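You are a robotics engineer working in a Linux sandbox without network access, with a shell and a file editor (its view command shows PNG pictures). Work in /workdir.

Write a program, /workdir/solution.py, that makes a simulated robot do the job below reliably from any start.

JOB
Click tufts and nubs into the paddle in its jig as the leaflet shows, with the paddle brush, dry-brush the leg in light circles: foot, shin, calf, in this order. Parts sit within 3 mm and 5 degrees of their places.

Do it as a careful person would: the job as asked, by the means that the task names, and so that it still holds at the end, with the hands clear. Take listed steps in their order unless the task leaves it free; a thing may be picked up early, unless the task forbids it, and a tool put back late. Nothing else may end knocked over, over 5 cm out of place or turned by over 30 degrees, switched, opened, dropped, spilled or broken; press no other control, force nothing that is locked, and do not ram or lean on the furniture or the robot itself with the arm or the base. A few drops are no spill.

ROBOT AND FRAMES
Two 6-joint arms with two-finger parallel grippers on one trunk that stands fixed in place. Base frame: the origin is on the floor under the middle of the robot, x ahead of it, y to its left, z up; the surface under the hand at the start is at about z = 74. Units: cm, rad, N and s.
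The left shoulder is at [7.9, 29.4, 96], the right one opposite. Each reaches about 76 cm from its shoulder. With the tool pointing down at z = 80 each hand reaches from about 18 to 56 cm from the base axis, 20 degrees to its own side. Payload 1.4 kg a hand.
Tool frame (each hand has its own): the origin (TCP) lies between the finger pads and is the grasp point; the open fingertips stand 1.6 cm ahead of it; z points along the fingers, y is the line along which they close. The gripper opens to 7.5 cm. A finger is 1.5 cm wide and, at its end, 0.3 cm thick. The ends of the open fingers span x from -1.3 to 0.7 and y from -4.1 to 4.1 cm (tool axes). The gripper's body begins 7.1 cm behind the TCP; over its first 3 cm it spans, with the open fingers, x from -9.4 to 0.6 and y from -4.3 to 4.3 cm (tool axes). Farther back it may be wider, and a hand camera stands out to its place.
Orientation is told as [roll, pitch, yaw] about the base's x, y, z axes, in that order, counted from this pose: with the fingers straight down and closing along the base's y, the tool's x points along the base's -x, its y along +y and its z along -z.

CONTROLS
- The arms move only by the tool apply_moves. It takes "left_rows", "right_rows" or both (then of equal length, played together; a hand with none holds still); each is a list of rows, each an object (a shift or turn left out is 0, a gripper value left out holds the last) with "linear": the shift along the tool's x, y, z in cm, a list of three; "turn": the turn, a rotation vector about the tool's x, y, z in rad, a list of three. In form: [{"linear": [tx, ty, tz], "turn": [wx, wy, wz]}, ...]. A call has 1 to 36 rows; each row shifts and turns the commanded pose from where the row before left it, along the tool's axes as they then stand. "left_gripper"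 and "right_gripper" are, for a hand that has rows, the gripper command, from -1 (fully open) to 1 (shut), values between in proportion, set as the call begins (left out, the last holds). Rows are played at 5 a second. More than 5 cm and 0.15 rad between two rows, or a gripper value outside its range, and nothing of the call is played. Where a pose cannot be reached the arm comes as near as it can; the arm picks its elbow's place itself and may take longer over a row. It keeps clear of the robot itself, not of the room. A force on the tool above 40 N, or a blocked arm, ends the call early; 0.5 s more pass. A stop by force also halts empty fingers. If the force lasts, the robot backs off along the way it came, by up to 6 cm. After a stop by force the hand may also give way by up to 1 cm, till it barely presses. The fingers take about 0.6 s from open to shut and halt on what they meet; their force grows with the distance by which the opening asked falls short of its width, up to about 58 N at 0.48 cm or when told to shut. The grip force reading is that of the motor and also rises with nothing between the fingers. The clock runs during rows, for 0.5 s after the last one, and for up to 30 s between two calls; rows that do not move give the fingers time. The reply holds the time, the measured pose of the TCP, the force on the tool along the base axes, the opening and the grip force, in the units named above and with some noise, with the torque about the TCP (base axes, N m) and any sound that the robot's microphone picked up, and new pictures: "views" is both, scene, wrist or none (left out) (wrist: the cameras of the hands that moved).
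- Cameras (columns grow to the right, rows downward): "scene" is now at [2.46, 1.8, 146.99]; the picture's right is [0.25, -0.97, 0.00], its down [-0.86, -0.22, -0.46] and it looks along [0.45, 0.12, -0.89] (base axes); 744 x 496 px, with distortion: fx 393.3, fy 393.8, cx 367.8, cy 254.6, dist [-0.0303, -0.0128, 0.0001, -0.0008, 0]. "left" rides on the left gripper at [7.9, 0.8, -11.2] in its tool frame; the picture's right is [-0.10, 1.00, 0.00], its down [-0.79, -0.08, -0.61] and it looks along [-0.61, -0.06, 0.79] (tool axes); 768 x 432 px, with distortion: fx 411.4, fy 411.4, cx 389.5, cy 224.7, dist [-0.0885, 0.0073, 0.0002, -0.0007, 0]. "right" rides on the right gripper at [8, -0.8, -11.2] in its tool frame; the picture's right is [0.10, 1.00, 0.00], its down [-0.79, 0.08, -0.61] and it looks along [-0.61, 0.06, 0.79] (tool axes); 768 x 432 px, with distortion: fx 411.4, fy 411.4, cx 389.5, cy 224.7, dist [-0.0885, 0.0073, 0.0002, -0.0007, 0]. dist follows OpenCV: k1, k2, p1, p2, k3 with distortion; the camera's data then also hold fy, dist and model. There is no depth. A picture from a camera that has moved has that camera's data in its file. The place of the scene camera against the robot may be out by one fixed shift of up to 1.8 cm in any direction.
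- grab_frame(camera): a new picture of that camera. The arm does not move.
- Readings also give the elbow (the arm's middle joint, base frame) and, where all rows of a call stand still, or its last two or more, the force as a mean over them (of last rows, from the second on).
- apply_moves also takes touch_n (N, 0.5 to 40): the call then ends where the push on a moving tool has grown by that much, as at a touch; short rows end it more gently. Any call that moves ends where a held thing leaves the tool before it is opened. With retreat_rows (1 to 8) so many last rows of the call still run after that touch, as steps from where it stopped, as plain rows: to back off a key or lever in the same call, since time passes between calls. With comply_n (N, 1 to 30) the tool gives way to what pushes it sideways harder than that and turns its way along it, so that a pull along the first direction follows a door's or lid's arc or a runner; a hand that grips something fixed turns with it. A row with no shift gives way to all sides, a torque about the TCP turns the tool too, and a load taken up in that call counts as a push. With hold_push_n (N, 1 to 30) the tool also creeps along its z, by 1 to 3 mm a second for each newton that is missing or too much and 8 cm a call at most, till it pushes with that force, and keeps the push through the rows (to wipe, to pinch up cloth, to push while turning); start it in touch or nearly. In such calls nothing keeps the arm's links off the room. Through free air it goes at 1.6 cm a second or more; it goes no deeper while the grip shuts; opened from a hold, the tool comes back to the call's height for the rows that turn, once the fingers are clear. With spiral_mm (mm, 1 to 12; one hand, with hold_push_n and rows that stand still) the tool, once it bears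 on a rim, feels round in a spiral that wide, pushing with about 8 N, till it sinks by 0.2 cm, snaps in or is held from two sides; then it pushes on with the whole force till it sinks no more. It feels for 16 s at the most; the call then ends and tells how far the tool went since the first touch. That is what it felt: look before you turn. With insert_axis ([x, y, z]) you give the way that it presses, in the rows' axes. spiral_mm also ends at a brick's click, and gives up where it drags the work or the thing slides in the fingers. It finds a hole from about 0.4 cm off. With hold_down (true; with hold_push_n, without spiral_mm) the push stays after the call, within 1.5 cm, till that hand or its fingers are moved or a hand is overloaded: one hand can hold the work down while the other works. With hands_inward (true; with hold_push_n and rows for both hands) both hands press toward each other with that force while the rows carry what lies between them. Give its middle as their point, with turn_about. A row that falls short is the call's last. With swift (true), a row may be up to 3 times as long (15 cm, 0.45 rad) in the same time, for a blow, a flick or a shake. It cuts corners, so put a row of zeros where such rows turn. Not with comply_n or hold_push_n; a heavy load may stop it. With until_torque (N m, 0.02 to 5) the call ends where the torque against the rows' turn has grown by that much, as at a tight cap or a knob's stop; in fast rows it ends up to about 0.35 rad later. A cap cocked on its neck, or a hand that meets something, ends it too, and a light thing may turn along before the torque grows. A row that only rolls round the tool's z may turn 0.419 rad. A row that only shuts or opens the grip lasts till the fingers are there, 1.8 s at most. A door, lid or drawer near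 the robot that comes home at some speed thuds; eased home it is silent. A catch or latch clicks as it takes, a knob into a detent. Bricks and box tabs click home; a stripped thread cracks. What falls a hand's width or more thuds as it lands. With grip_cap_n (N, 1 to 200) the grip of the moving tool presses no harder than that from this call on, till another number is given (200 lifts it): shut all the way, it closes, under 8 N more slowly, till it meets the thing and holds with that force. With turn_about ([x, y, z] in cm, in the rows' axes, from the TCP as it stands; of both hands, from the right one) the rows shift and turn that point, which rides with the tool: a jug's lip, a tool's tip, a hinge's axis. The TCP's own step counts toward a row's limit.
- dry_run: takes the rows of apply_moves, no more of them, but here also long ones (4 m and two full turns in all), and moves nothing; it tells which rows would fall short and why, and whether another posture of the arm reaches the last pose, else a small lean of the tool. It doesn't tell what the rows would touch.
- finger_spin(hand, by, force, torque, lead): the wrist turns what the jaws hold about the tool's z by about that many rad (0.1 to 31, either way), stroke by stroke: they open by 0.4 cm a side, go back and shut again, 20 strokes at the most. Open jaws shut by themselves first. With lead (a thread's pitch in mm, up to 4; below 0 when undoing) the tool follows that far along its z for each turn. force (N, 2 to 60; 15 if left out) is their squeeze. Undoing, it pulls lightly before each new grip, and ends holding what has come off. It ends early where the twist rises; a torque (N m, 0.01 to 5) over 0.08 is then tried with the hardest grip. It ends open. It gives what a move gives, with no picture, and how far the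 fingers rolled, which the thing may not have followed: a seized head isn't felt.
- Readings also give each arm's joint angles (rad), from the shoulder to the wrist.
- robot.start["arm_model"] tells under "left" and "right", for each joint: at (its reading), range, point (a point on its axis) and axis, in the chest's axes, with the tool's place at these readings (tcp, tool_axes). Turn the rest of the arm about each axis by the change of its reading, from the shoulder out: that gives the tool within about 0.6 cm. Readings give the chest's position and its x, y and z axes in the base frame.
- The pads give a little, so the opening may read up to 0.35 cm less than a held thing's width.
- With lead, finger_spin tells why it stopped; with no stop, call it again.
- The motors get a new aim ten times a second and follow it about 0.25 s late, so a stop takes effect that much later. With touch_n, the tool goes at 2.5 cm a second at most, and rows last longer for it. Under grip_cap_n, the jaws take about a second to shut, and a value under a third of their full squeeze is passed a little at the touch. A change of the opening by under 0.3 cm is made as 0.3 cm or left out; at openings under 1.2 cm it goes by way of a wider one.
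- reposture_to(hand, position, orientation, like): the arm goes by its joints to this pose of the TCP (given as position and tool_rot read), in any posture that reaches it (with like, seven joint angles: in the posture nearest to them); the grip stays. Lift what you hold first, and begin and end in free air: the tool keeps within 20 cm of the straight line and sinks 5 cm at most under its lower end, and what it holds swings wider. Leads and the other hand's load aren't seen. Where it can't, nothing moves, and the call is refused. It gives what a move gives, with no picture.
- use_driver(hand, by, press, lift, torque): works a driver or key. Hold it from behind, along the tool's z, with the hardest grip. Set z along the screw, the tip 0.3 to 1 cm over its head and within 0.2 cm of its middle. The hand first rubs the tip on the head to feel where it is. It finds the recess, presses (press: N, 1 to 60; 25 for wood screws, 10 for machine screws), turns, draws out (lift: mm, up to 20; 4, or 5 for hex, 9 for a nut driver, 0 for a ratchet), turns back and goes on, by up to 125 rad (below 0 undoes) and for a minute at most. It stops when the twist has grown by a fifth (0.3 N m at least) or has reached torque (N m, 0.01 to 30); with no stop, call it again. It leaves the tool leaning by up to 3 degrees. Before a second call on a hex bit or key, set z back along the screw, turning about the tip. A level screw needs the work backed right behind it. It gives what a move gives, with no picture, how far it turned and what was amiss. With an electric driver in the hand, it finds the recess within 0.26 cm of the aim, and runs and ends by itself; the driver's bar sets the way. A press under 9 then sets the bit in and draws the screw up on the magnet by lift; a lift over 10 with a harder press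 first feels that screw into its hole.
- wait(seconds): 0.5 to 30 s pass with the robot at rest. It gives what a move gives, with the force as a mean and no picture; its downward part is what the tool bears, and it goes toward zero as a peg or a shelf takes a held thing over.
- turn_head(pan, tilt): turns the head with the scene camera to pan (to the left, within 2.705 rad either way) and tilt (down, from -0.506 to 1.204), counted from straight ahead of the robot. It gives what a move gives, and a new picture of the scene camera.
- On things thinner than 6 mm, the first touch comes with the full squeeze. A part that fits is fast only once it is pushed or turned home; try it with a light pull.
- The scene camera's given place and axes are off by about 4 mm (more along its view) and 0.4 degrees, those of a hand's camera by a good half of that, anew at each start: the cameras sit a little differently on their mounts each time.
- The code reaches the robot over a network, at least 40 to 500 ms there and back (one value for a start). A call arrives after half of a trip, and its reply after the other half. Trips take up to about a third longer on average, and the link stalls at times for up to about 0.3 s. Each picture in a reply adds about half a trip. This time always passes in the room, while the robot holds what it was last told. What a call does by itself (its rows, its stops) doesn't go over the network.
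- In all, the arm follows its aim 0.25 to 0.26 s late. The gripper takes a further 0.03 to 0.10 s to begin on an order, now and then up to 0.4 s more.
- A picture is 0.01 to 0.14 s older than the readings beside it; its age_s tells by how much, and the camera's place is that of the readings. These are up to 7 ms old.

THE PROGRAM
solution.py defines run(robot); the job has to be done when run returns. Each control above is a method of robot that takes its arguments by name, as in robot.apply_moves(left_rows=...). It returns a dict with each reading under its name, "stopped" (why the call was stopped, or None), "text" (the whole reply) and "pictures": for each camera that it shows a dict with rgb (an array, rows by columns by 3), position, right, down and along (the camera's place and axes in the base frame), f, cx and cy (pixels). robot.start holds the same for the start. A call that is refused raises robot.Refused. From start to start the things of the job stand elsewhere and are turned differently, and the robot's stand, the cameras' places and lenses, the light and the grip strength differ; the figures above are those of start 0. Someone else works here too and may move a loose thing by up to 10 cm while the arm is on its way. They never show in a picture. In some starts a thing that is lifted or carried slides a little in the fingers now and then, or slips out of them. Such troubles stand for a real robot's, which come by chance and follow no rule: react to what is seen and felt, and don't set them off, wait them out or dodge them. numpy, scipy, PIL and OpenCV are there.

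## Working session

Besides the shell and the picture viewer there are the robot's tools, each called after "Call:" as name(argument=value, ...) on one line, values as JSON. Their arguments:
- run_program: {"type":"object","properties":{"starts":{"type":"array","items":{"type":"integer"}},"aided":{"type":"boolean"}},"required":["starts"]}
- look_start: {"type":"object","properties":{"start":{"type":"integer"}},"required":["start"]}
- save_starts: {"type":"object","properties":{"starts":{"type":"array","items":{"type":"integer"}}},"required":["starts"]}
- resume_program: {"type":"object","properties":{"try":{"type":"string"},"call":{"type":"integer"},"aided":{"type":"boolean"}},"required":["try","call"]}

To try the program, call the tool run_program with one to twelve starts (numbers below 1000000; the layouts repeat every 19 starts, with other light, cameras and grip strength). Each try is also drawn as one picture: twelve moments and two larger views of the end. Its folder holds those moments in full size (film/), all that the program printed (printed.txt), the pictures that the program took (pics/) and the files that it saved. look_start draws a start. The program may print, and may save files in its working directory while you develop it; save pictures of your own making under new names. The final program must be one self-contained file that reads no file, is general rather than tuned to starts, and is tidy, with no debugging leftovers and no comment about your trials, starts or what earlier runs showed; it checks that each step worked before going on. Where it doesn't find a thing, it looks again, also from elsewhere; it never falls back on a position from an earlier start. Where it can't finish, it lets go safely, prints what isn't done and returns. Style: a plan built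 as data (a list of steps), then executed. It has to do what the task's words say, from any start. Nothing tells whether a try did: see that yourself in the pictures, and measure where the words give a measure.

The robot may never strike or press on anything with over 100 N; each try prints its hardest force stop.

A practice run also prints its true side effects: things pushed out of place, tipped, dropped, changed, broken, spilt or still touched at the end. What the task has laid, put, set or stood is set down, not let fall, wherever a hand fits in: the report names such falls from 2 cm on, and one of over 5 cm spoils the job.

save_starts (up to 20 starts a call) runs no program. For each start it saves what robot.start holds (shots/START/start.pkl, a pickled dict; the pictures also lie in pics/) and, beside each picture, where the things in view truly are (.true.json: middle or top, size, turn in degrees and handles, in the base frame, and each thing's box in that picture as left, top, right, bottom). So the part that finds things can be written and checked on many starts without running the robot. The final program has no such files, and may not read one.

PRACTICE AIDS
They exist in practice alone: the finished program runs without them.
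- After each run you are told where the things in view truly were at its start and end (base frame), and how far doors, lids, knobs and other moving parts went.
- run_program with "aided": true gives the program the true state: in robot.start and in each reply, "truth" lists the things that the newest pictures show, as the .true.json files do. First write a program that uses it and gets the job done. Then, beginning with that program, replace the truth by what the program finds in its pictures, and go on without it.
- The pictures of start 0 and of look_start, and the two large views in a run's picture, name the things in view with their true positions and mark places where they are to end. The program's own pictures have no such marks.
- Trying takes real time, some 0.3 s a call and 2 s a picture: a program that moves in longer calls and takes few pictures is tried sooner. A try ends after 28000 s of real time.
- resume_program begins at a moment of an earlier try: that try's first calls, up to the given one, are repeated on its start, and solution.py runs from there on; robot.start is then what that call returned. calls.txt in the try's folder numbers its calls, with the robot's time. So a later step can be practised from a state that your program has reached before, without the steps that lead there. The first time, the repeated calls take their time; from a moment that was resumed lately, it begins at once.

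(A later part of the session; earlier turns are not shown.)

```bash
cd /workdir; ls; ls dev; wc -l dev/p*.py
```

```text
dev
dev_016
dev_024
old
pics
runs
shots
solution.py
start0
v
an10.py
an11.py
an12.py
an13.py
an14.py
an15.py
an16.py
an17.py
an18.py
an19.py
an2.py
an3.py
an4.py
an5.py
an6.py
an7.py
an8.py
an9.py
ba.py
build.sh
col.py
dbg.py
e1.py
e10.py
e11.py
e12.py
e13.py
e2.py
e3.py
e4.py
e5.py
e6.py
e7.py
e8.py
e9.py
ed.py
ins.py
j.pkl
j2.pkl
jl.py
k.py
k1.pkl
k2.pkl
legviews.pkl
lib0.py
mock.py
n.py
o.sh
p1_geometry.py
p2_vision.py
p3_arm.py
p4_bench.py
p5_assembly.py
p6_brush.py
p7_leg.py
p8_mishaps.py
p9_plan.py
plot.py
r0.py
rb.py
reach.py
refine.py
replay.py
s.py
sheet.py
smoke.py
t1.py
t10.py
t11.py
t12.py
t13.py
t14.py
t15.py
t16.py
t17.py
t18.py
t19.py
t2.py
t20.py
t21.py
t22.py
t23.py
t24.py
t3.py
t30.py
t31.py
t32.py
t33.py
t4.py
t5.py
t6.py
t7.py
t8.py
t9.py
views.pkl
z_debug.py
  206 dev/p1_geometry.py
  151 dev/p2_vision.py
  230 dev/p3_arm.py
  237 dev/p4_bench.py
  259 dev/p5_assembly.py
  155 dev/p6_brush.py
  108 dev/p7_leg.py
  292 dev/p8_mishaps.py
   40 dev/p9_plan.py
   17 dev/plot.py
 1695 total
```

```bash
cd /workdir; cat dev/p1_geometry.py dev/p3_arm.py
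```

```text
"""Assemble the paddle brush in its jig, dry-brush the practice leg, put the brush back.

The arms' readings are off by degrees, so every fine move is guided by a hand camera:
outlines of a small 3D model are fitted to the picture. Lengths are in cm. The working
frame is the board's: origin under the middle of the jig, x toward the paddle's tip,
z the height above the floor.
"""
from collections import namedtuple
from contextlib import suppress
from itertools import product

import cv2
import numpy as np
from scipy.optimize import linear_sum_assignment
from scipy.spatial.transform import Rotation


class Failed(Exception):
    """A step could not be done."""


# ---------------------------------------------------------------- poses

UP = np.array([0.0, 0.0, 1.0])
TOOL_DOWN = np.diag([-1.0, 1.0, -1.0])
norm = np.linalg.norm


def rot(vector):
    return cv2.Rodrigues(np.array(vector, float))[0]


def rotvec(matrix):
    return Rotation.from_matrix(matrix).as_rotvec()


def pose(place=(0, 0, 0), axes=np.eye(3)):
    out = np.eye(4)
    out[:3, :3], out[:3, 3] = axes, place
    return out


def inverse(frame):
    return pose(-frame[:3, :3].T @ frame[:3, 3], frame[:3, :3].T)


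def apply(frame, points):
    return np.asarray(points, float) @ frame[:3, :3].T + frame[:3, 3]


def moved(frame, change):
    """The frame shifted by change[:3] and turned about its own origin by change[3:]."""
    return pose(frame[:3, 3] + change[:3], rot(change[3:]) @ frame[:3, :3])


def gap(start, goal):
    """The change with which moved() takes start to goal."""
    return np.r_[goal[:3, 3] - start[:3, 3], rotvec(goal[:3, :3] @ start[:3, :3].T)]


def raised(frame, height):
    return pose(UP * height) @ frame


def tool_axes(heading, tilt):
    """Fingers closing level, pointing down and leaning by tilt toward the heading."""
    return rot(UP * heading) @ rot([0, -tilt, 0]) @ TOOL_DOWN


def heading_of(vector):
    return float(np.arctan2(vector[1], vector[0]))


def angle_between(a, b):
    return float(np.arctan2(norm(np.cross(a, b)), np.dot(a, b)))


# ---------------------------------------------------------------- the things' shapes

TABLE_Z, BOARD_Z, PLATE_Z = 74.0, 75.4, 76.6  # tops of the table, of the board, of rack and jig
FACE_Z, SKIN_Z = 78.2, 79.17                  # tops of the paddle and of the leg
PEG = 0.7                                     # length of a part's peg
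HEIGHT = {"nub": 2.6, "pale": 3.3, "dark": 3.3}
WIDTH = {"nub": 1.4, "pale": 1.8, "dark": 1.8}
HOLES = {
    "middle far": (2.2, 0), "middle": (0, 0), "middle near": (-2.2, 0), "tip": (4.93, 0),
    "first left": (3.55, 1.84), "first right": (3.55, -1.84),
    "second left": (1.29, 2.53), "second right": (1.29, -2.53),
    "third left": (-1.12, 2.49), "third right": (-1.12, -2.49),
    "fourth left": (-3.32, 1.71), "fourth right": (-3.32, -1.71),
}
LEAFLET = (   # which part goes where, in the leaflet's order
    [("nub", hole) for hole in ("middle far", "middle", "middle near")] + [("pale", "tip")]
    + [("dark", f"{pair} {side}") for pair in ("first", "third") for side in ("right", "left")]
    + [("pale", f"{pair} {side}") for pair in ("second", "fourth") for side in ("right", "left")])
SOCKETS = [(x, y) for x in (-14.3, -6.8, 0.7) for y in (-11.5, -17.0, -22.5, -28.0)]
IN_JIG = pose((0, 0, FACE_Z))                 # the paddle's frame lies on its face
COLOUR = {
    "wood": (215, 175, 115), "hole": (35, 25, 22), "plate": (115, 115, 113),
    "shade": (55, 57, 58), "board": (170, 190, 205), "brass": (165, 120, 35),
    "pale": (195, 175, 120), "dark": (60, 40, 35), "nub": (30, 125, 115), "finger": (45, 43, 40),
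    "cord": (215, 190, 140), "card": (235, 230, 215), "skin": (165, 100, 65), "lit dark": (100, 70, 58),
}

# A convex piece: its corner points, its colour and how far its outline is trusted.
Solid = namedtuple("Solid", "name points colour trust")


def ring(x, y, z, rx, ry=None, count=28):
    turn = np.arange(count) * 2 * np.pi / count
    return np.c_[x + rx * np.cos(turn), y + (ry or rx) * np.sin(turn), np.full(count, z)]


def rounded(x0, x1, y0, y1, z, radius):
    """Points round a rectangle with rounded corners, also along its sides."""
    xs, ys = np.linspace(x0 + radius, x1 - radius, 16), np.linspace(y0 + radius, y1 - radius, 16)
    corners = [ring(x, y, z, radius, count=16) for x in xs[[0, -1]] for y in ys[[0, -1]]]
    sides = [(x, y, z) for x in xs for y in (y0, y1)] + [(x, y, z) for x in (x0, x1) for y in ys]
    return np.vstack(corners + [sides])


def box(*spans):
    return np.array(list(product(*spans)), float)


def turned(*profile):
    return np.vstack([ring(0, 0, z, radius) for z, radius in profile])


def placed(solids, frame, name=None):
    return [s._replace(points=apply(frame, s.points), name=s.name if name is None else name) for s in solids]


def masking(solids):
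    return [s._replace(trust=0) for s in solids]


def tuft_solids(kind):
    return [Solid("peg", turned((0, 0.42), (0.1, 0.5), (PEG, 0.5)), "brass", 1),
            Solid("ferrule", turned((PEG, 0.73), (1.4, 0.73)), "brass", 1),
            Solid("head", turned((1.4, 0.69), (3.25, 0.93)), kind, 0.4)]


PART = {   # a part's frame lies on the end of its peg
    "pale": tuft_solids("pale"), "dark": tuft_solids("dark"),
    "nub": [Solid("peg", turned((0, 0.42), (0.1, 0.5), (PEG, 0.5)), "nub", 1),
            Solid("head", turned((PEG, 0.69), (2.12, 0.69), (2.35, 0.54), (2.52, 0.37)), "nub", 1)],
}
RACK, JIG, REST = (-16.78, 3.2, -30.75, -8.82), (-6.78, 7.18, -4.97, 4.97), (-19.85, -18.35, -2.25, 2.25)
PLANK = Solid("plank", box((-22.4, 8.5), (-33.4, 50.5), [BOARD_Z]), "board", 0)
BOARD = (
    [Solid("rack side", np.vstack([rounded(*RACK, z, 0.8) for z in (BOARD_Z, PLATE_Z - 0.1)]), "shade", 0),
     Solid("jig side", np.vstack([rounded(*JIG, z, 0.2) for z in (BOARD_Z, PLATE_Z - 0.1)]), "shade", 0),
     Solid("rest", np.vstack([rounded(*REST, z, 0.15) for z in (BOARD_Z, PLATE_Z - 0.05)]), "shade", 0.3),
     Solid("rack", rounded(*RACK, PLATE_Z - 0.12, 0.8), "plate", 0.4),
     Solid("jig", rounded(*JIG, PLATE_Z - 0.06, 0.2), "plate", 0.4)]
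    + [Solid("socket", ring(x, y, PLATE_Z, 0.68), "shade", 0.7) for x, y in SOCKETS]
    + [Solid("pin", turned((PLATE_Z, 0.37), (77.44, 0.37)) + (x, y, 0), "brass", 0.7)
       for x in (-4.09, 4.09) for y in (-3.52, 3.52)])


def handle_piece(x0, x1, proud):
    """A length of the handle; bare wood has a rounded end, the cord stands proud of it."""
    return np.vstack([rounded(x0 + inset * (not proud), x1, inset - 1.2 - proud, 1.2 + proud - inset, z, 0.4)
                      for z, inset in ((proud, 0.3), (-0.35, 0), (-1.25, 0), (-1.6 - proud, 0.3))])


def slab(*circles):
    """A flat piece of the leg, with a rounded edge, round some circles (x, y, radius)."""
    return np.vstack([ring(x, y, z, radius - inset, count=36) for x, y, radius in circles
                      for z, inset in ((-2.77, 0), (-1.6, 0.12), (-0.5, 0.71), (0, 1.8))])


PADDLE = (
    [Solid("handle", handle_piece(-20.15, -5, 0), "wood", 0.3), Solid("cord", handle_piece(-17.7, -8.6, 0.08), "cord", 0.2),
     Solid("paddle", np.vstack([ring(0.2, 0, z, 6.06 - inset, 3.96 - inset, 64)
                                for z, inset in ((0, 0.23), (-0.25, 0), (-1.3, 0), (-1.6, 0.3))]), "wood", 0.5)]
    + [Solid("hole", ring(x, y, 0, 0.64), "hole", 1) for x, y in HOLES.values()])
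LEG = [   # the leg's frame lies over the middle of its card, level with the skin
    Solid("card", np.vstack([rounded(-10, 10, -20, 20, z, 0.1) for z in (-3.77, -2.77)]), "card", 0.5),
    Solid("foot", slab((-4.43, -16.01, 2.85), (7.09, -17.27, 1.85), (-2.88, -13.4, 3.3)), "skin", 1),
    Solid("shin", slab((-0.59, 5.05, 6.05), (-3.25, -12.77, 3.09)), "skin", 1),
    Solid("calf", slab((-0.6, 13.54, 5.77), (-0.59, 5.05, 6.05)), "skin", 1)]
PATCHES = {"foot": (-0.7, -15.6, 0), "shin": (-1.9, -3.8, 0), "calf": (-0.7, 9.6, 0)}


def finger_solids(opening):
    """The gripper in its tool frame, from cross sections (z, back x, front x, thickness)."""
    sections = [(1.5, -0.57, 0.62, 0.28), (-1.41, -2.81, 0.68, 0.75), (-5.4, -5.6, 0.9, 2.7), (-9, -8, 0.9, 2.7)]
    solids = []
    for side in (-1, 1):
        for name, pieces, trust in (("fingertip", sections[:2], 1), ("finger", sections[1:], 0)):
            points = [(x, side * (opening / 2 + y), z) for z, back, front, thick in pieces
                      for x in (back, front) for y in (0, thick)]
            solids.append(Solid(name, np.array(points), "finger", trust))
    return solids + [Solid("body", box((-9, 1.2), (-4, 4), (-6.6, -9)), "finger", 0)]


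def hand_points(opening):
    """Points all over the fingers, the gripper's body and its camera, with a little to spare."""
    pieces = [(s.points - (s.points < 0) * (0.35, 0, 0))[:8] for s in finger_solids(opening)[:4]]
    pieces += [box((-10.1, 1.2), (-4.8, 4.8), (-5.3, -11)), box((5.5, 10.5), (-3.4, 3.4), (-9.5, -13.5))]
    shares = np.linspace((0, 1), (1, 0), 11)
    return np.vstack(np.kron(np.kron(shares, shares), shares) @ pieces)


# ---------------------------------------------------------------- the arms

JOINTS = [0, 1, 3, 4, 5, 6]           # the third reading belongs to no joint
FINGERTIP = np.array([0, 0, 1.55])
WIDE, EMPTY = 7.5, 0.6                # the widest opening, and one that holds nothing
TRAIL = np.array([2.5, 4.5, 2, 9.5, 0, 0]) / 1000    # how far each joint stays behind its command
GIVE = 0.01 / np.array([270, 270, 270, 28, 20, 20])  # how far each joint gives, rad per N cm


class Link:
    """The robot's controls and its newest readings."""

    def __init__(self, robot):
        self.robot, self.reply = robot, robot.start
        self.clicks = 0                 # parts heard to snap in, less those heard to pop out

    def __call__(self, control, **arguments):
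        try:
            self.reply = {**self.reply, **getattr(self.robot, control)(**arguments)}
        except self.robot.Refused as refusal:
            raise Failed(f"{control} was refused: {refusal}") from None
        self.clicks += self.reply["text"].count("snap") - self.reply["text"].count("pop")
        return self.reply

    def view(self, camera):
        if camera not in self.reply["pictures"]:
            self("grab_frame", camera=camera)
        return View(self.reply["pictures"][camera])


class Arm:
    """One arm. Goals are true poses in the board's frame; moves are queued, then played."""

    def __init__(self, link, side):
        self.link, self.side = link, side
        model, chest = link.reply["arm_model"][side], np.array(link.reply["chest position"], float)
        self.zero, self.limits, pivots, axes = (np.array(model[key], float)[JOINTS]
                                                for key in ("at", "range", "point", "axis"))
        self.pivots, self.axes = pivots + chest, axes / norm(axes, axis=1, keepdims=True)
        self.zero_tool = pose(model["tcp"] + chest, Rotation.from_matrix(np.array(model["tool_axes"]).T).as_matrix())
        self.base = pose()              # the robot's base, seen from the board
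        self.offsets = np.zeros(6)      # what the true joint angles have beyond their readings
        self.doubt = np.diag(np.r_[0.02, 0.012, 0.012, 0.07, 0.07, 0.07, 1.5, 1.5, 1.0] ** 2)
        self.slack = np.zeros(6)        # what the last picture showed beyond base and offsets
        self.joints = self.aim = self.solve(self.read, self.zero)[0]    # as read and as commanded
        self.trail = np.zeros(6)
        self.command, self.rows = self.read, []
        self.eye = inverse(self.read) @ link.view(side).frame
        self.seen_from = None           # where the tool was when it last saw the board

    # ---- readings

    def reading(self, name):
        return np.array(self.link.reply[f"{self.side}_{name}"], float)

    @property
    def read(self):
        axes = Rotation.from_euler("xyz", self.reading("tool_rot")).as_matrix() @ TOOL_DOWN
        return pose(self.reading("position"), axes)

    @property
    def opening(self):
        return float(self.reading("opening"))

    @property
    def push(self):
        """The upward force on the tool, with the joints' friction in it."""
        return self.reading("ft_force")[2]

    @property
    def frame(self):
        return self.bent((0, 0, 0))

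    def bent(self, wrist):
        """The tool's pose if the wrist's joints are off by so much more."""
        return moved(self.base @ self.forward(self.joints + self.offsets + (0, 0, 0, *wrist))[0], self.slack)

    @property
    def camera(self):
        return self.frame @ self.eye

    @property
    def fingers(self):
        return placed(finger_solids(self.opening), self.frame)

    def bearing(self, place):
        """The heading from the shoulder to a place."""
        return heading_of(np.asarray(place)[:2] - apply(self.base, self.pivots[0])[:2])

    # ---- kinematics

    def forward(self, joints):
        """The tool's pose and Jacobian in the base frame."""
        chain, pivots, axes = pose(), [], []
        for pivot, axis, angle in zip(self.pivots, self.axes, joints - self.zero):
            pivots.append(apply(chain, pivot))
            axes.append(chain[:3, :3] @ axis)
            turn = chain[:3, :3] @ rot(axis * angle)
            chain = pose(pivots[-1] - turn @ pivot, turn)
        tool = chain @ self.zero_tool
        return tool, np.hstack([np.cross(axes, tool[:3, 3] - pivots), axes]).T

    def solve(self, tool, joints, offsets=0.0, margin=0.0):
        """The joint readings that come nearest to a pose in the base frame, and what they lack
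        to it. They keep a margin from their limits, and more from a straight elbow."""
        weights = np.array([1, 1, 1, 8, 8, 8])
        low, high = self.limits[:, 0] + margin, self.limits[:, 1] - margin
        low[2] += margin and margin + 0.38
        for _ in range(30):
            reached, jacobian = self.forward(joints + offsets)
            miss, jacobian = gap(reached, tool) * weights, jacobian * weights[:, None]
            for _ in range(2):
                step = np.linalg.solve(jacobian.T @ jacobian + 0.3 * np.eye(6), jacobian.T @ miss)
                jacobian = jacobian * np.where(step > 0, joints < high, joints > low)
            if norm(step) < 1e-4:
                break
            joints = np.clip(joints + step * min(1, 0.3 / np.abs(step).max()), low, high)
        return joints, miss / weights

    def seed(self, tool):
        """The joint angles from which to solve for a pose in the base frame."""
        if norm(gap(self.command, tool)[3:]) < 1:
            return self.aim
        return np.r_[self.axes[0, 2] * heading_of(tool[:3, 3] - self.pivots[0]), self.zero[1:5], 0]

    def joints_for(self, goal, margin=0.04):
        tool = inverse(self.base) @ moved(goal, -self.slack)
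        return self.solve(tool, self.seed(tool), self.offsets, margin)

    def reaches(self, goal):
        """Whether the joints have room to spare there, as they are read and as they truly stand,
        and the arm keeps clear of the trunk."""
        joints, lack = self.joints_for(goal, 0.16)
        truly = pose(self.forward(joints)[0][:3, 3], self.base[:3, :3].T @ goal[:3, :3])
        ahead, aside, _ = apply(truly, (0, 0, -24))
        return (norm(lack) < 0.01 and np.hypot(ahead, max(0, abs(aside) - 8)) > 19 and joints[0] < 1.22
                and norm(self.solve(truly, joints, margin=0.08)[1]) < 0.01)

    def correct(self, seen):
        """Kalman update of the joint offsets and of the base's place from a seen tool pose."""
        change, base = np.zeros(9), self.base
        for _ in range(3):
            tool, jacobian = self.forward(self.joints + self.offsets + change[:6])
            slopes = np.hstack([np.kron(np.eye(2), base[:3, :3]) @ jacobian, np.eye(6, 3)])
            noise = np.diag(np.repeat([0.15, 0.008], 3) ** 2)
            gain = self.doubt @ slopes.T @ np.linalg.inv(slopes @ self.doubt @ slopes.T + noise)
            change = gain @ (gap(pose(change[6:]) @ base @ tool, seen) + slopes @ change)
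        self.offsets, self.base = self.offsets + change[:6], pose(change[6:]) @ base
        self.doubt += np.diag(np.repeat([0.001, 0.006, 0.01], 3) ** 2) - gain @ slopes @ self.doubt
        self.slack = gap(self.base @ self.forward(self.joints + self.offsets)[0], seen)
        self.seen_from = seen[:3, 3]

    # ---- moves

    def queue(self, end, pace=1.0):
        """Rows to a commanded pose, as straight as the arm can go; pace is the share of full speed."""
        start, change = self.command, gap(self.command, end)
        halfway = self.forward((self.aim + self.solve(end, self.seed(end))[0]) / 2)[0]
        if gap(start, halfway)[3:] @ change[3:] < -1:     # the wrist can't roll the short way round
            change[3:] *= 1 - 2 * np.pi / norm(change[3:])
        count = max(1, int(np.ceil(max(norm(change[:3]) / 4.5, norm(change[3:]) / 0.135) / pace)))
        for share in np.arange(1, count + 1) / count:
            self.step_to(self.solve(moved(start, change * share), self.aim, margin=0.03)[0])
        return self

    def step_to(self, joints):
        self.trail, self.aim = np.clip(self.trail + joints - self.aim, -TRAIL, TRAIL), joints
        size = 9
        while size > 1:
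            step = gap(pose(), inverse(self.command) @ self.forward(joints)[0])
            size = max(1, norm(step[:3]) / 4.95, norm(step[3:]) / 0.149)
            self.command = self.command @ moved(pose(), step / size)
            self.rows.append({"linear": (step[:3] / size).tolist(), "turn": (step[3:] / size).tolist()})

    def pause(self, rows=1):
        self.rows += [{"linear": [0, 0, 0]}] * rows
        return self

    def to(self, goal, pace=1.0):
        joints, lack = self.joints_for(goal)
        if norm(lack[:3]) > 1:
            raise Failed(f"the place is out of the {self.side} arm's reach")
        return self.queue(self.forward(joints)[0], pace)

    def shift(self, way, pace=0.4):
        return self.queue(pose(way @ self.base[:3, :3]) @ self.command, pace)

    def rise(self, height, pace=0.4):
        return self.shift(UP * height, pace)

    def strain(self, force, point=(0, 0, 0)):
        """How far the joints give when a point of the tool exerts a force."""
        tool, jacobian = self.forward(self.joints + self.offsets)
        force = force @ self.base[:3, :3]
        return GIVE * (np.r_[force, np.cross(tool[:3, :3] @ point, force)] @ jacobian)

    def press(self, force, pace=0.15):
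        """Adds a force to what the tool exerts on something that stays where it is."""
        return self.queue(self.forward(self.aim + self.strain(force))[0], pace)

    def nudge(self, goal, point=FINGERTIP, pace=0.15):
        """Changes the command by what a point of the tool lacks to its place at the goal, and by
        the play of the joints that turn back for it. Small turns only unsettle the arm."""
        way, turn = self.miss(goal, point) @ self.base[:3, :3], gap(self.frame, goal)[3:] @ self.base[:3, :3]
        way[:2] -= np.clip(0.2 * way[:2], -0.04, 0.04)
        axes = rot(turn * (norm(turn) > 0.04)) @ self.command[:3, :3]
        end = pose(apply(self.command, point) + way - axes @ point, axes)
        change = self.solve(end, self.aim, margin=0.03)[0] - self.aim
        change += (TRAIL * np.sign(change) - self.trail) * np.minimum(1, np.abs(change) / (0.001 + TRAIL / 2))
        return self.queue(self.forward(self.aim + change)[0], pace).pause()

    def play(self, opening=None, **options):
        """Plays the queued rows and sets the opening as they begin."""
        rows, self.rows = self.rows or self.pause().rows, []
        if opening is not None:
            options[self.side + "_gripper"] = float(np.clip(1 - 2 * opening / WIDE, -1, 1))
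        for first in range(0, len(rows), 36):
            reply = self.link("apply_moves", **{self.side + "_rows": rows[first:first + 36]}, **options)
            self.joints = self.solve(self.read, self.reading("joint angles")[JOINTS])[0]
            if reply["stopped"] or "out of reach" in reply["text"]:
                self.command, self.aim = self.read, self.joints
                break
        if reply["stopped"]:
            raise Failed(reply["stopped"].split(";")[0])

    def miss(self, goal, point=FINGERTIP):
        """From where a point of the tool is to where it would be at the goal."""
        return apply(goal, point) - apply(self.frame, point)
```

```bash
cd /workdir; cat dev/p5_assembly.py
```

```text
# ---------------------------------------------------------------- clicking the parts in

CARRY_Z = 83.3    # a carried part's foot clears the fitted tufts at this height
TOUCH = 10        # a push that the joints' friction doesn't explain


def grip_on(kind, heading, tilt, depth=1.0, beyond=0.0):
    """The tool's pose in the frame of an upright part, with the fingertips so deep below its top
    and so far beyond its axis."""
    axes = tool_axes(heading, tilt)
    return pose(UP * (HEIGHT[kind] - depth) - axes @ (FINGERTIP + (beyond, 0, 0)), axes)


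def least_tilt(arm, place, aside=0.0):
    """The hand leans outward the more, the farther it has to reach."""
    for tilt in np.arange(0.28, 0.8, 0.03):
        goal = pose(place) @ grip_on("pale", arm.bearing(place) + aside, tilt)
        if arm.reaches(raised(goal, 3)):
            return tilt
    return 9.0


def finger_room(points, parts):
    """The least gap between some points of the fingers and some upright parts."""
    room = 9.0
    for part in parts:
        local = apply(inverse(part.frame), points)
        beside, above = norm(local[:, :2], axis=1) - WIDTH[part.kind] / 2, local[:, 2] - HEIGHT[part.kind]
        room = min(room, np.maximum(beside, above).min())
    return room


def seat(bench, hole):
    """The pose of a part that is home in a hole."""
    return bench.paddle.frame @ pose((*HOLES[hole], -PEG))


def choose_part(bench, kind, hole):
    """The part, arm and tilt for a hole, such that the hands need lean little for the whole kind."""
    parts = [p for p in bench.parts if p.kind == kind and p.holder is None]
    holes = [h for k, h in LEAFLET if k == kind and h not in bench.filled]
    at_parts, at_holes = (np.array([[least_tilt(arm, frame[:3, 3]) for arm in bench.arms] for frame in frames])
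                          for frames in ([p.frame for p in parts], [seat(bench, h) for h in holes]))
    tilts = np.maximum(at_holes[:, None], at_parts)
    costs = tilts + [0.06 * (arm is not (bench.viewer or bench.left)) for arm in bench.arms]
    row = holes.index(hole)
    column = dict(zip(*linear_sum_assignment(costs.min(2) ** 6)))[row]
    side = costs[row, column].argmin()
    if tilts[row, column, side] > 1:
        raise Failed("the part is out of reach")
    return parts[column], bench.arms[side], tilts[row, column, side]


def way_in(bench, arm, kind, hole, tilt):
    """The heading and the grip that leave the fingers most room between the fitted parts."""
    home = pose(seat(bench, hole)[:3, 3])
    near = [part for part in bench.filled.values() if norm(part.frame[:3, 3] - home[:3, 3]) < 3.5]
    fingers = hand_points(WIDTH[kind] + 0.2)
    fingers = fingers[fingers[:, 2] > -1.4]
    options = []
    for aside in np.arange(-1.25, 1.26, 0.125):
        heading = arm.bearing(home[:3, 3]) + aside
        if aside == 0 or arm.reaches(raised(home @ grip_on(kind, heading, tilt), 2)):
            for depth, beyond in product((1.0, 1.2) if kind == "nub" else (0.8, 1.0), (-0.35, -0.15, 0.1, 0.3)):
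                room = finger_room(apply(home @ grip_on(kind, heading, tilt, depth, beyond), fingers), near)
                merit = min(3 * room, room + 0.4, 0.9) + 0.3 * depth - 0.15 * abs(aside) - 0.2 * abs(beyond - 0.1)
                options.append((merit, heading, (tilt, depth, beyond)))
    return max(options)[1:]


def must_look(bench, arm):
    """Looks, if need be again from higher up and, where the hand is free, from farther back."""
    if not bench.look(arm):
        back = 5 * arm.frame[:3, 0] * (1, 1, 0) * (arm.frame[2, 3] > CARRY_Z + 1)
        arm.rise(2).shift(back).pause().play(views="wrist")
        if not bench.look(arm):
            raise Failed("the hand camera doesn't find the board")


def hover(bench, arm, place, heights, aside=0.0):
    """Looks at a place from some heights. The camera looks ahead, so the hand stays short of it."""
    park(bench, bench.other(arm))
    heading = arm.bearing(place) + aside
    for height in heights:
        spot = (*place[:2], PLATE_Z) + rot(UP * heading) @ (-height, 0, height)
        goal = pose(spot) @ grip_on("pale", heading, min(least_tilt(arm, spot, aside), 0.8))
        arm.to(goal, 0.8).pause().play(WIDE, views="wrist")
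        must_look(bench, arm)


def survey(bench, side):
    """Looks at the rack from above, to learn how far an arm's readings are off."""
    hover(bench, getattr(bench, side), (0, -15 if side == "left" else -20), (11, 8))


def pick(bench, arm, part, goal, width, wander=0.06):
    """Grips a part with the tool at a goal and queues its lifting. Between the closing
    fingers the part may wander by about so much."""
    above = raised(goal, CARRY_Z - part.frame[2, 3])
    if bench.viewer is not arm or part.astray:
        park(bench, bench.other(arm))
        arm.to(raised(above, 1), 0.8).pause().play(views="wrist")
        bench.look(arm)
    arm.to(above, 0.8).to(raised(goal, 2.3), 0.3).pause().play(width + 1.6, views="wrist")
    must_look(bench, arm)
    fit = bench.fit_part(part, level(2 * wander, 0), 6)
    if fit.support < 0.3:
        raise Failed("the part is not where it was")
    goal = pose(gap(part.frame, fit.frame)[:3]) @ goal
    part.put(fit.frame)
    for attempt in range(4):
        arm.nudge(goal).play(views="wrist")
        must_look(bench, arm)
        if norm(arm.miss(goal) @ goal[:3, :3] * (1, 0.7, 0.8)) < 0.16 + 0.04 * attempt:
            break
        if arm.push > 1.5 * TOUCH:
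            raise Failed("something is in the fingers' way")
    arm.pause(2).play(0, views="wrist")
    must_look(bench, arm)
    if abs(arm.opening + 0.2 - width) > 0.4:
        raise Failed("the fingers missed the part")
    part.put(bench.fit_part(part, (np.array([wander, wander, 0.01]), wander / 2), 50 * wander).frame, arm)
    arm.rise(1, 0.12).rise(CARRY_Z - part.frame[2, 3] - 0.5).pause()


def check_held(bench, part):
    """Looks whether the part has slid in the fingers."""
    arm = part.holder
    if arm.opening < EMPTY:
        raise Failed("the part slipped out")
    lever = part.frame[:3, 3] - apply(arm.frame, FINGERTIP - (0, 0, 0.5))
    sight = part.frame[:3, 3] - arm.camera[:3, 3]
    across = arm.frame[:3, 1]
    upward = np.cross(sight, across) / norm(sight)
    axes = np.array([upward, across, np.cross(upward, across)]).T
    fit = bench.fit_part(part, (np.array([0.1, 0.05, 0.005]), np.array([0.02, 0.005, 0.02]), axes, lever), 9)
    if fit.support > (0.33 if part.kind == "nub" else 0.5):
        part.put(fit.frame, arm)


def lower_peg(bench, part, home, rim):
    """Guides the held part's peg into a hole with its rim at some height; home() is the tool's
    pose once it is in. Where the peg lands on the rim, the next aim allows for how it drifted.
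    Where it lands too soon, the part has slid along the camera's line of sight."""
    arm, foot = part.holder, UP * PEG / 2

    def lower(height, aside, pace=0.15):
        """Returns how far beside the hole the peg then is."""
        arm.nudge(pose(aside + UP * height) @ home(), apply(part.offset, foot), pace).play(views="wrist")
        must_look(bench, arm)
        if height > PEG:
            check_held(bench, part)
        return -arm.miss(home(), apply(part.offset, foot)) * (1, 1, 0)

    arm.to(raised(home(), CARRY_Z - rim + PEG), 0.8).pause().to(raised(home(), 3.4), 0.25).pause().play(views="wrist")
    must_look(bench, arm)
    check_held(bench, part)
    drift = np.zeros(3)
    for farther in (0, 0, 0.15, -0.15, 0.3):
        aside = -0.7 * drift - farther * arm.frame[:3, 0] * (1, 1, 0)
        lower(1.7, aside)
        for attempt, height in enumerate((1.25, 1.15, 1.1, 1.05, 1.05, 1.05)):
            start = lower(height, aside)
            if norm(start - aside) < 0.08 + 0.015 * attempt or arm.push > TOUCH:
                break
        if arm.push < TOUCH:
            drift = lower(-0.2, aside, 0.07) - start
        above = apply(part.frame, PART[part.kind][0].points)[:, 2].min() - rim
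        if above < -0.18:
            return
        if above > 0.2 and arm.push > TOUCH:
            sight = part.frame[:3, 3] - arm.camera[:3, 3]
            part.put(pose(sight * (0.1 - min(above, 0.5)) / sight[2]) @ part.frame, arm)
    raise Failed("the peg doesn't find its hole")


def over_hole(bench, part, hole, heading):
    """The tool pose that holds the part upright in its seat."""
    axis = part.offset[:3, 2]
    axes = tool_axes(heading, np.arctan2(-axis[0], -axis[2]))
    axes = rot(np.cross(axes @ axis, UP)) @ axes
    return pose(seat(bench, hole)[:3, 3] - axes @ part.offset[:3, 3], axes)


def press_down(bench, arm, clicks):
    """Presses, harder and with a wiggle if need be, till so many parts have clicked; then eases off."""
    at_rest = arm.read
    for force, wiggle in ((14, 0), (5, 3), (4, 5)):
        if bench.link.clicks < clicks:
            arm.press(-UP * np.clip(30 - arm.push, 0, force), 0.08)
            for way in np.array([(1, 0, 0), (-2, 0, 0), (1, 1, 0), (0, -2, 0), (0, 1, 0)])[:5 * wiggle]:
                arm.press(wiggle * way, 0.3)
            arm.pause().play()
    arm.queue(at_rest, 0.3).play()


def insert(bench, kind, hole):
    """Takes a part from the rack and presses it into its hole."""
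    part, arm, tilt = choose_part(bench, kind, hole)
    heading, grip = way_in(bench, arm, kind, hole, tilt)
    place = part.frame[:3, 3]
    try:
        pick(bench, arm, part, pose(place) @ grip_on(kind, arm.bearing(place), *grip), WIDTH[kind])
        lower_peg(bench, part, lambda: over_hole(bench, part, hole, heading), FACE_Z)
        press_down(bench, arm, len(bench.filled) + 1)
    except Failed:
        if bench.link.clicks <= len(bench.filled):
            part.astray = True
            raise
    note_fitted(bench, part, hole)
    arm.play(WIDTH[kind] + 0.3)
    arm.rise(1.5, 0.15).rise(4).play()


def note_fitted(bench, part, hole):
    part.put(seat(bench, hole), bench.paddle)
    bench.filled[hole] = part


def press_home(bench, hole):
    """Presses on top of a part that stands in its hole, with the corner of the shut fingers."""
    part, corner = bench.filled[hole], FINGERTIP + (0.55, 0, 0)
    place = part.frame[:3, 3]
    arm = min(bench.arms, key=lambda a: least_tilt(a, place))
    axes = tool_axes(arm.bearing(place), least_tilt(arm, place))

    def goal(height):
        return pose(apply(part.frame, UP * (HEIGHT[part.kind] + height)) - axes @ corner, axes)

    hover(bench, arm, place, [6])
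    if bench.fit_part(part, (0.1, 0.02), 3).support < 0.4:
        del bench.filled[hole]
        part.lose()
        raise Failed(f"no part stands in the {hole} hole")
    arm.to(goal(2), 0.4).pause().play(0, views="wrist")
    for height in (0.8, 0.5, -0.3):
        must_look(bench, arm)
        arm.nudge(goal(height), corner, 0.1).play(views="wrist")
    press_down(bench, arm, bench.link.clicks + 1)
    arm.rise(4).play()


def click_in(bench, kind, hole):
    """Clicks a part into a hole, and any that has come out of an earlier one."""
    if not bench.in_jig:
        put_back(bench)
    for kind, hole in LEAFLET[:LEAFLET.index((kind, hole)) + 1]:
        for part in [p for p in bench.parts if p.astray and hole not in bench.filled]:
            stand_up(bench, part)
            if part.kind == kind and norm(gap(part.frame, seat(bench, hole))[:3]) < 0.5:
                note_fitted(bench, part, hole)
        if hole not in bench.filled:
            insert(bench, kind, hole)
    newest_first = list(bench.filled)[::-1]
    for hole in newest_first[:1] + newest_first:
        if bench.link.clicks < len(bench.filled):
            press_home(bench, hole)
    if bench.link.clicks < len(bench.filled):
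        raise Failed("a part doesn't click home")
```

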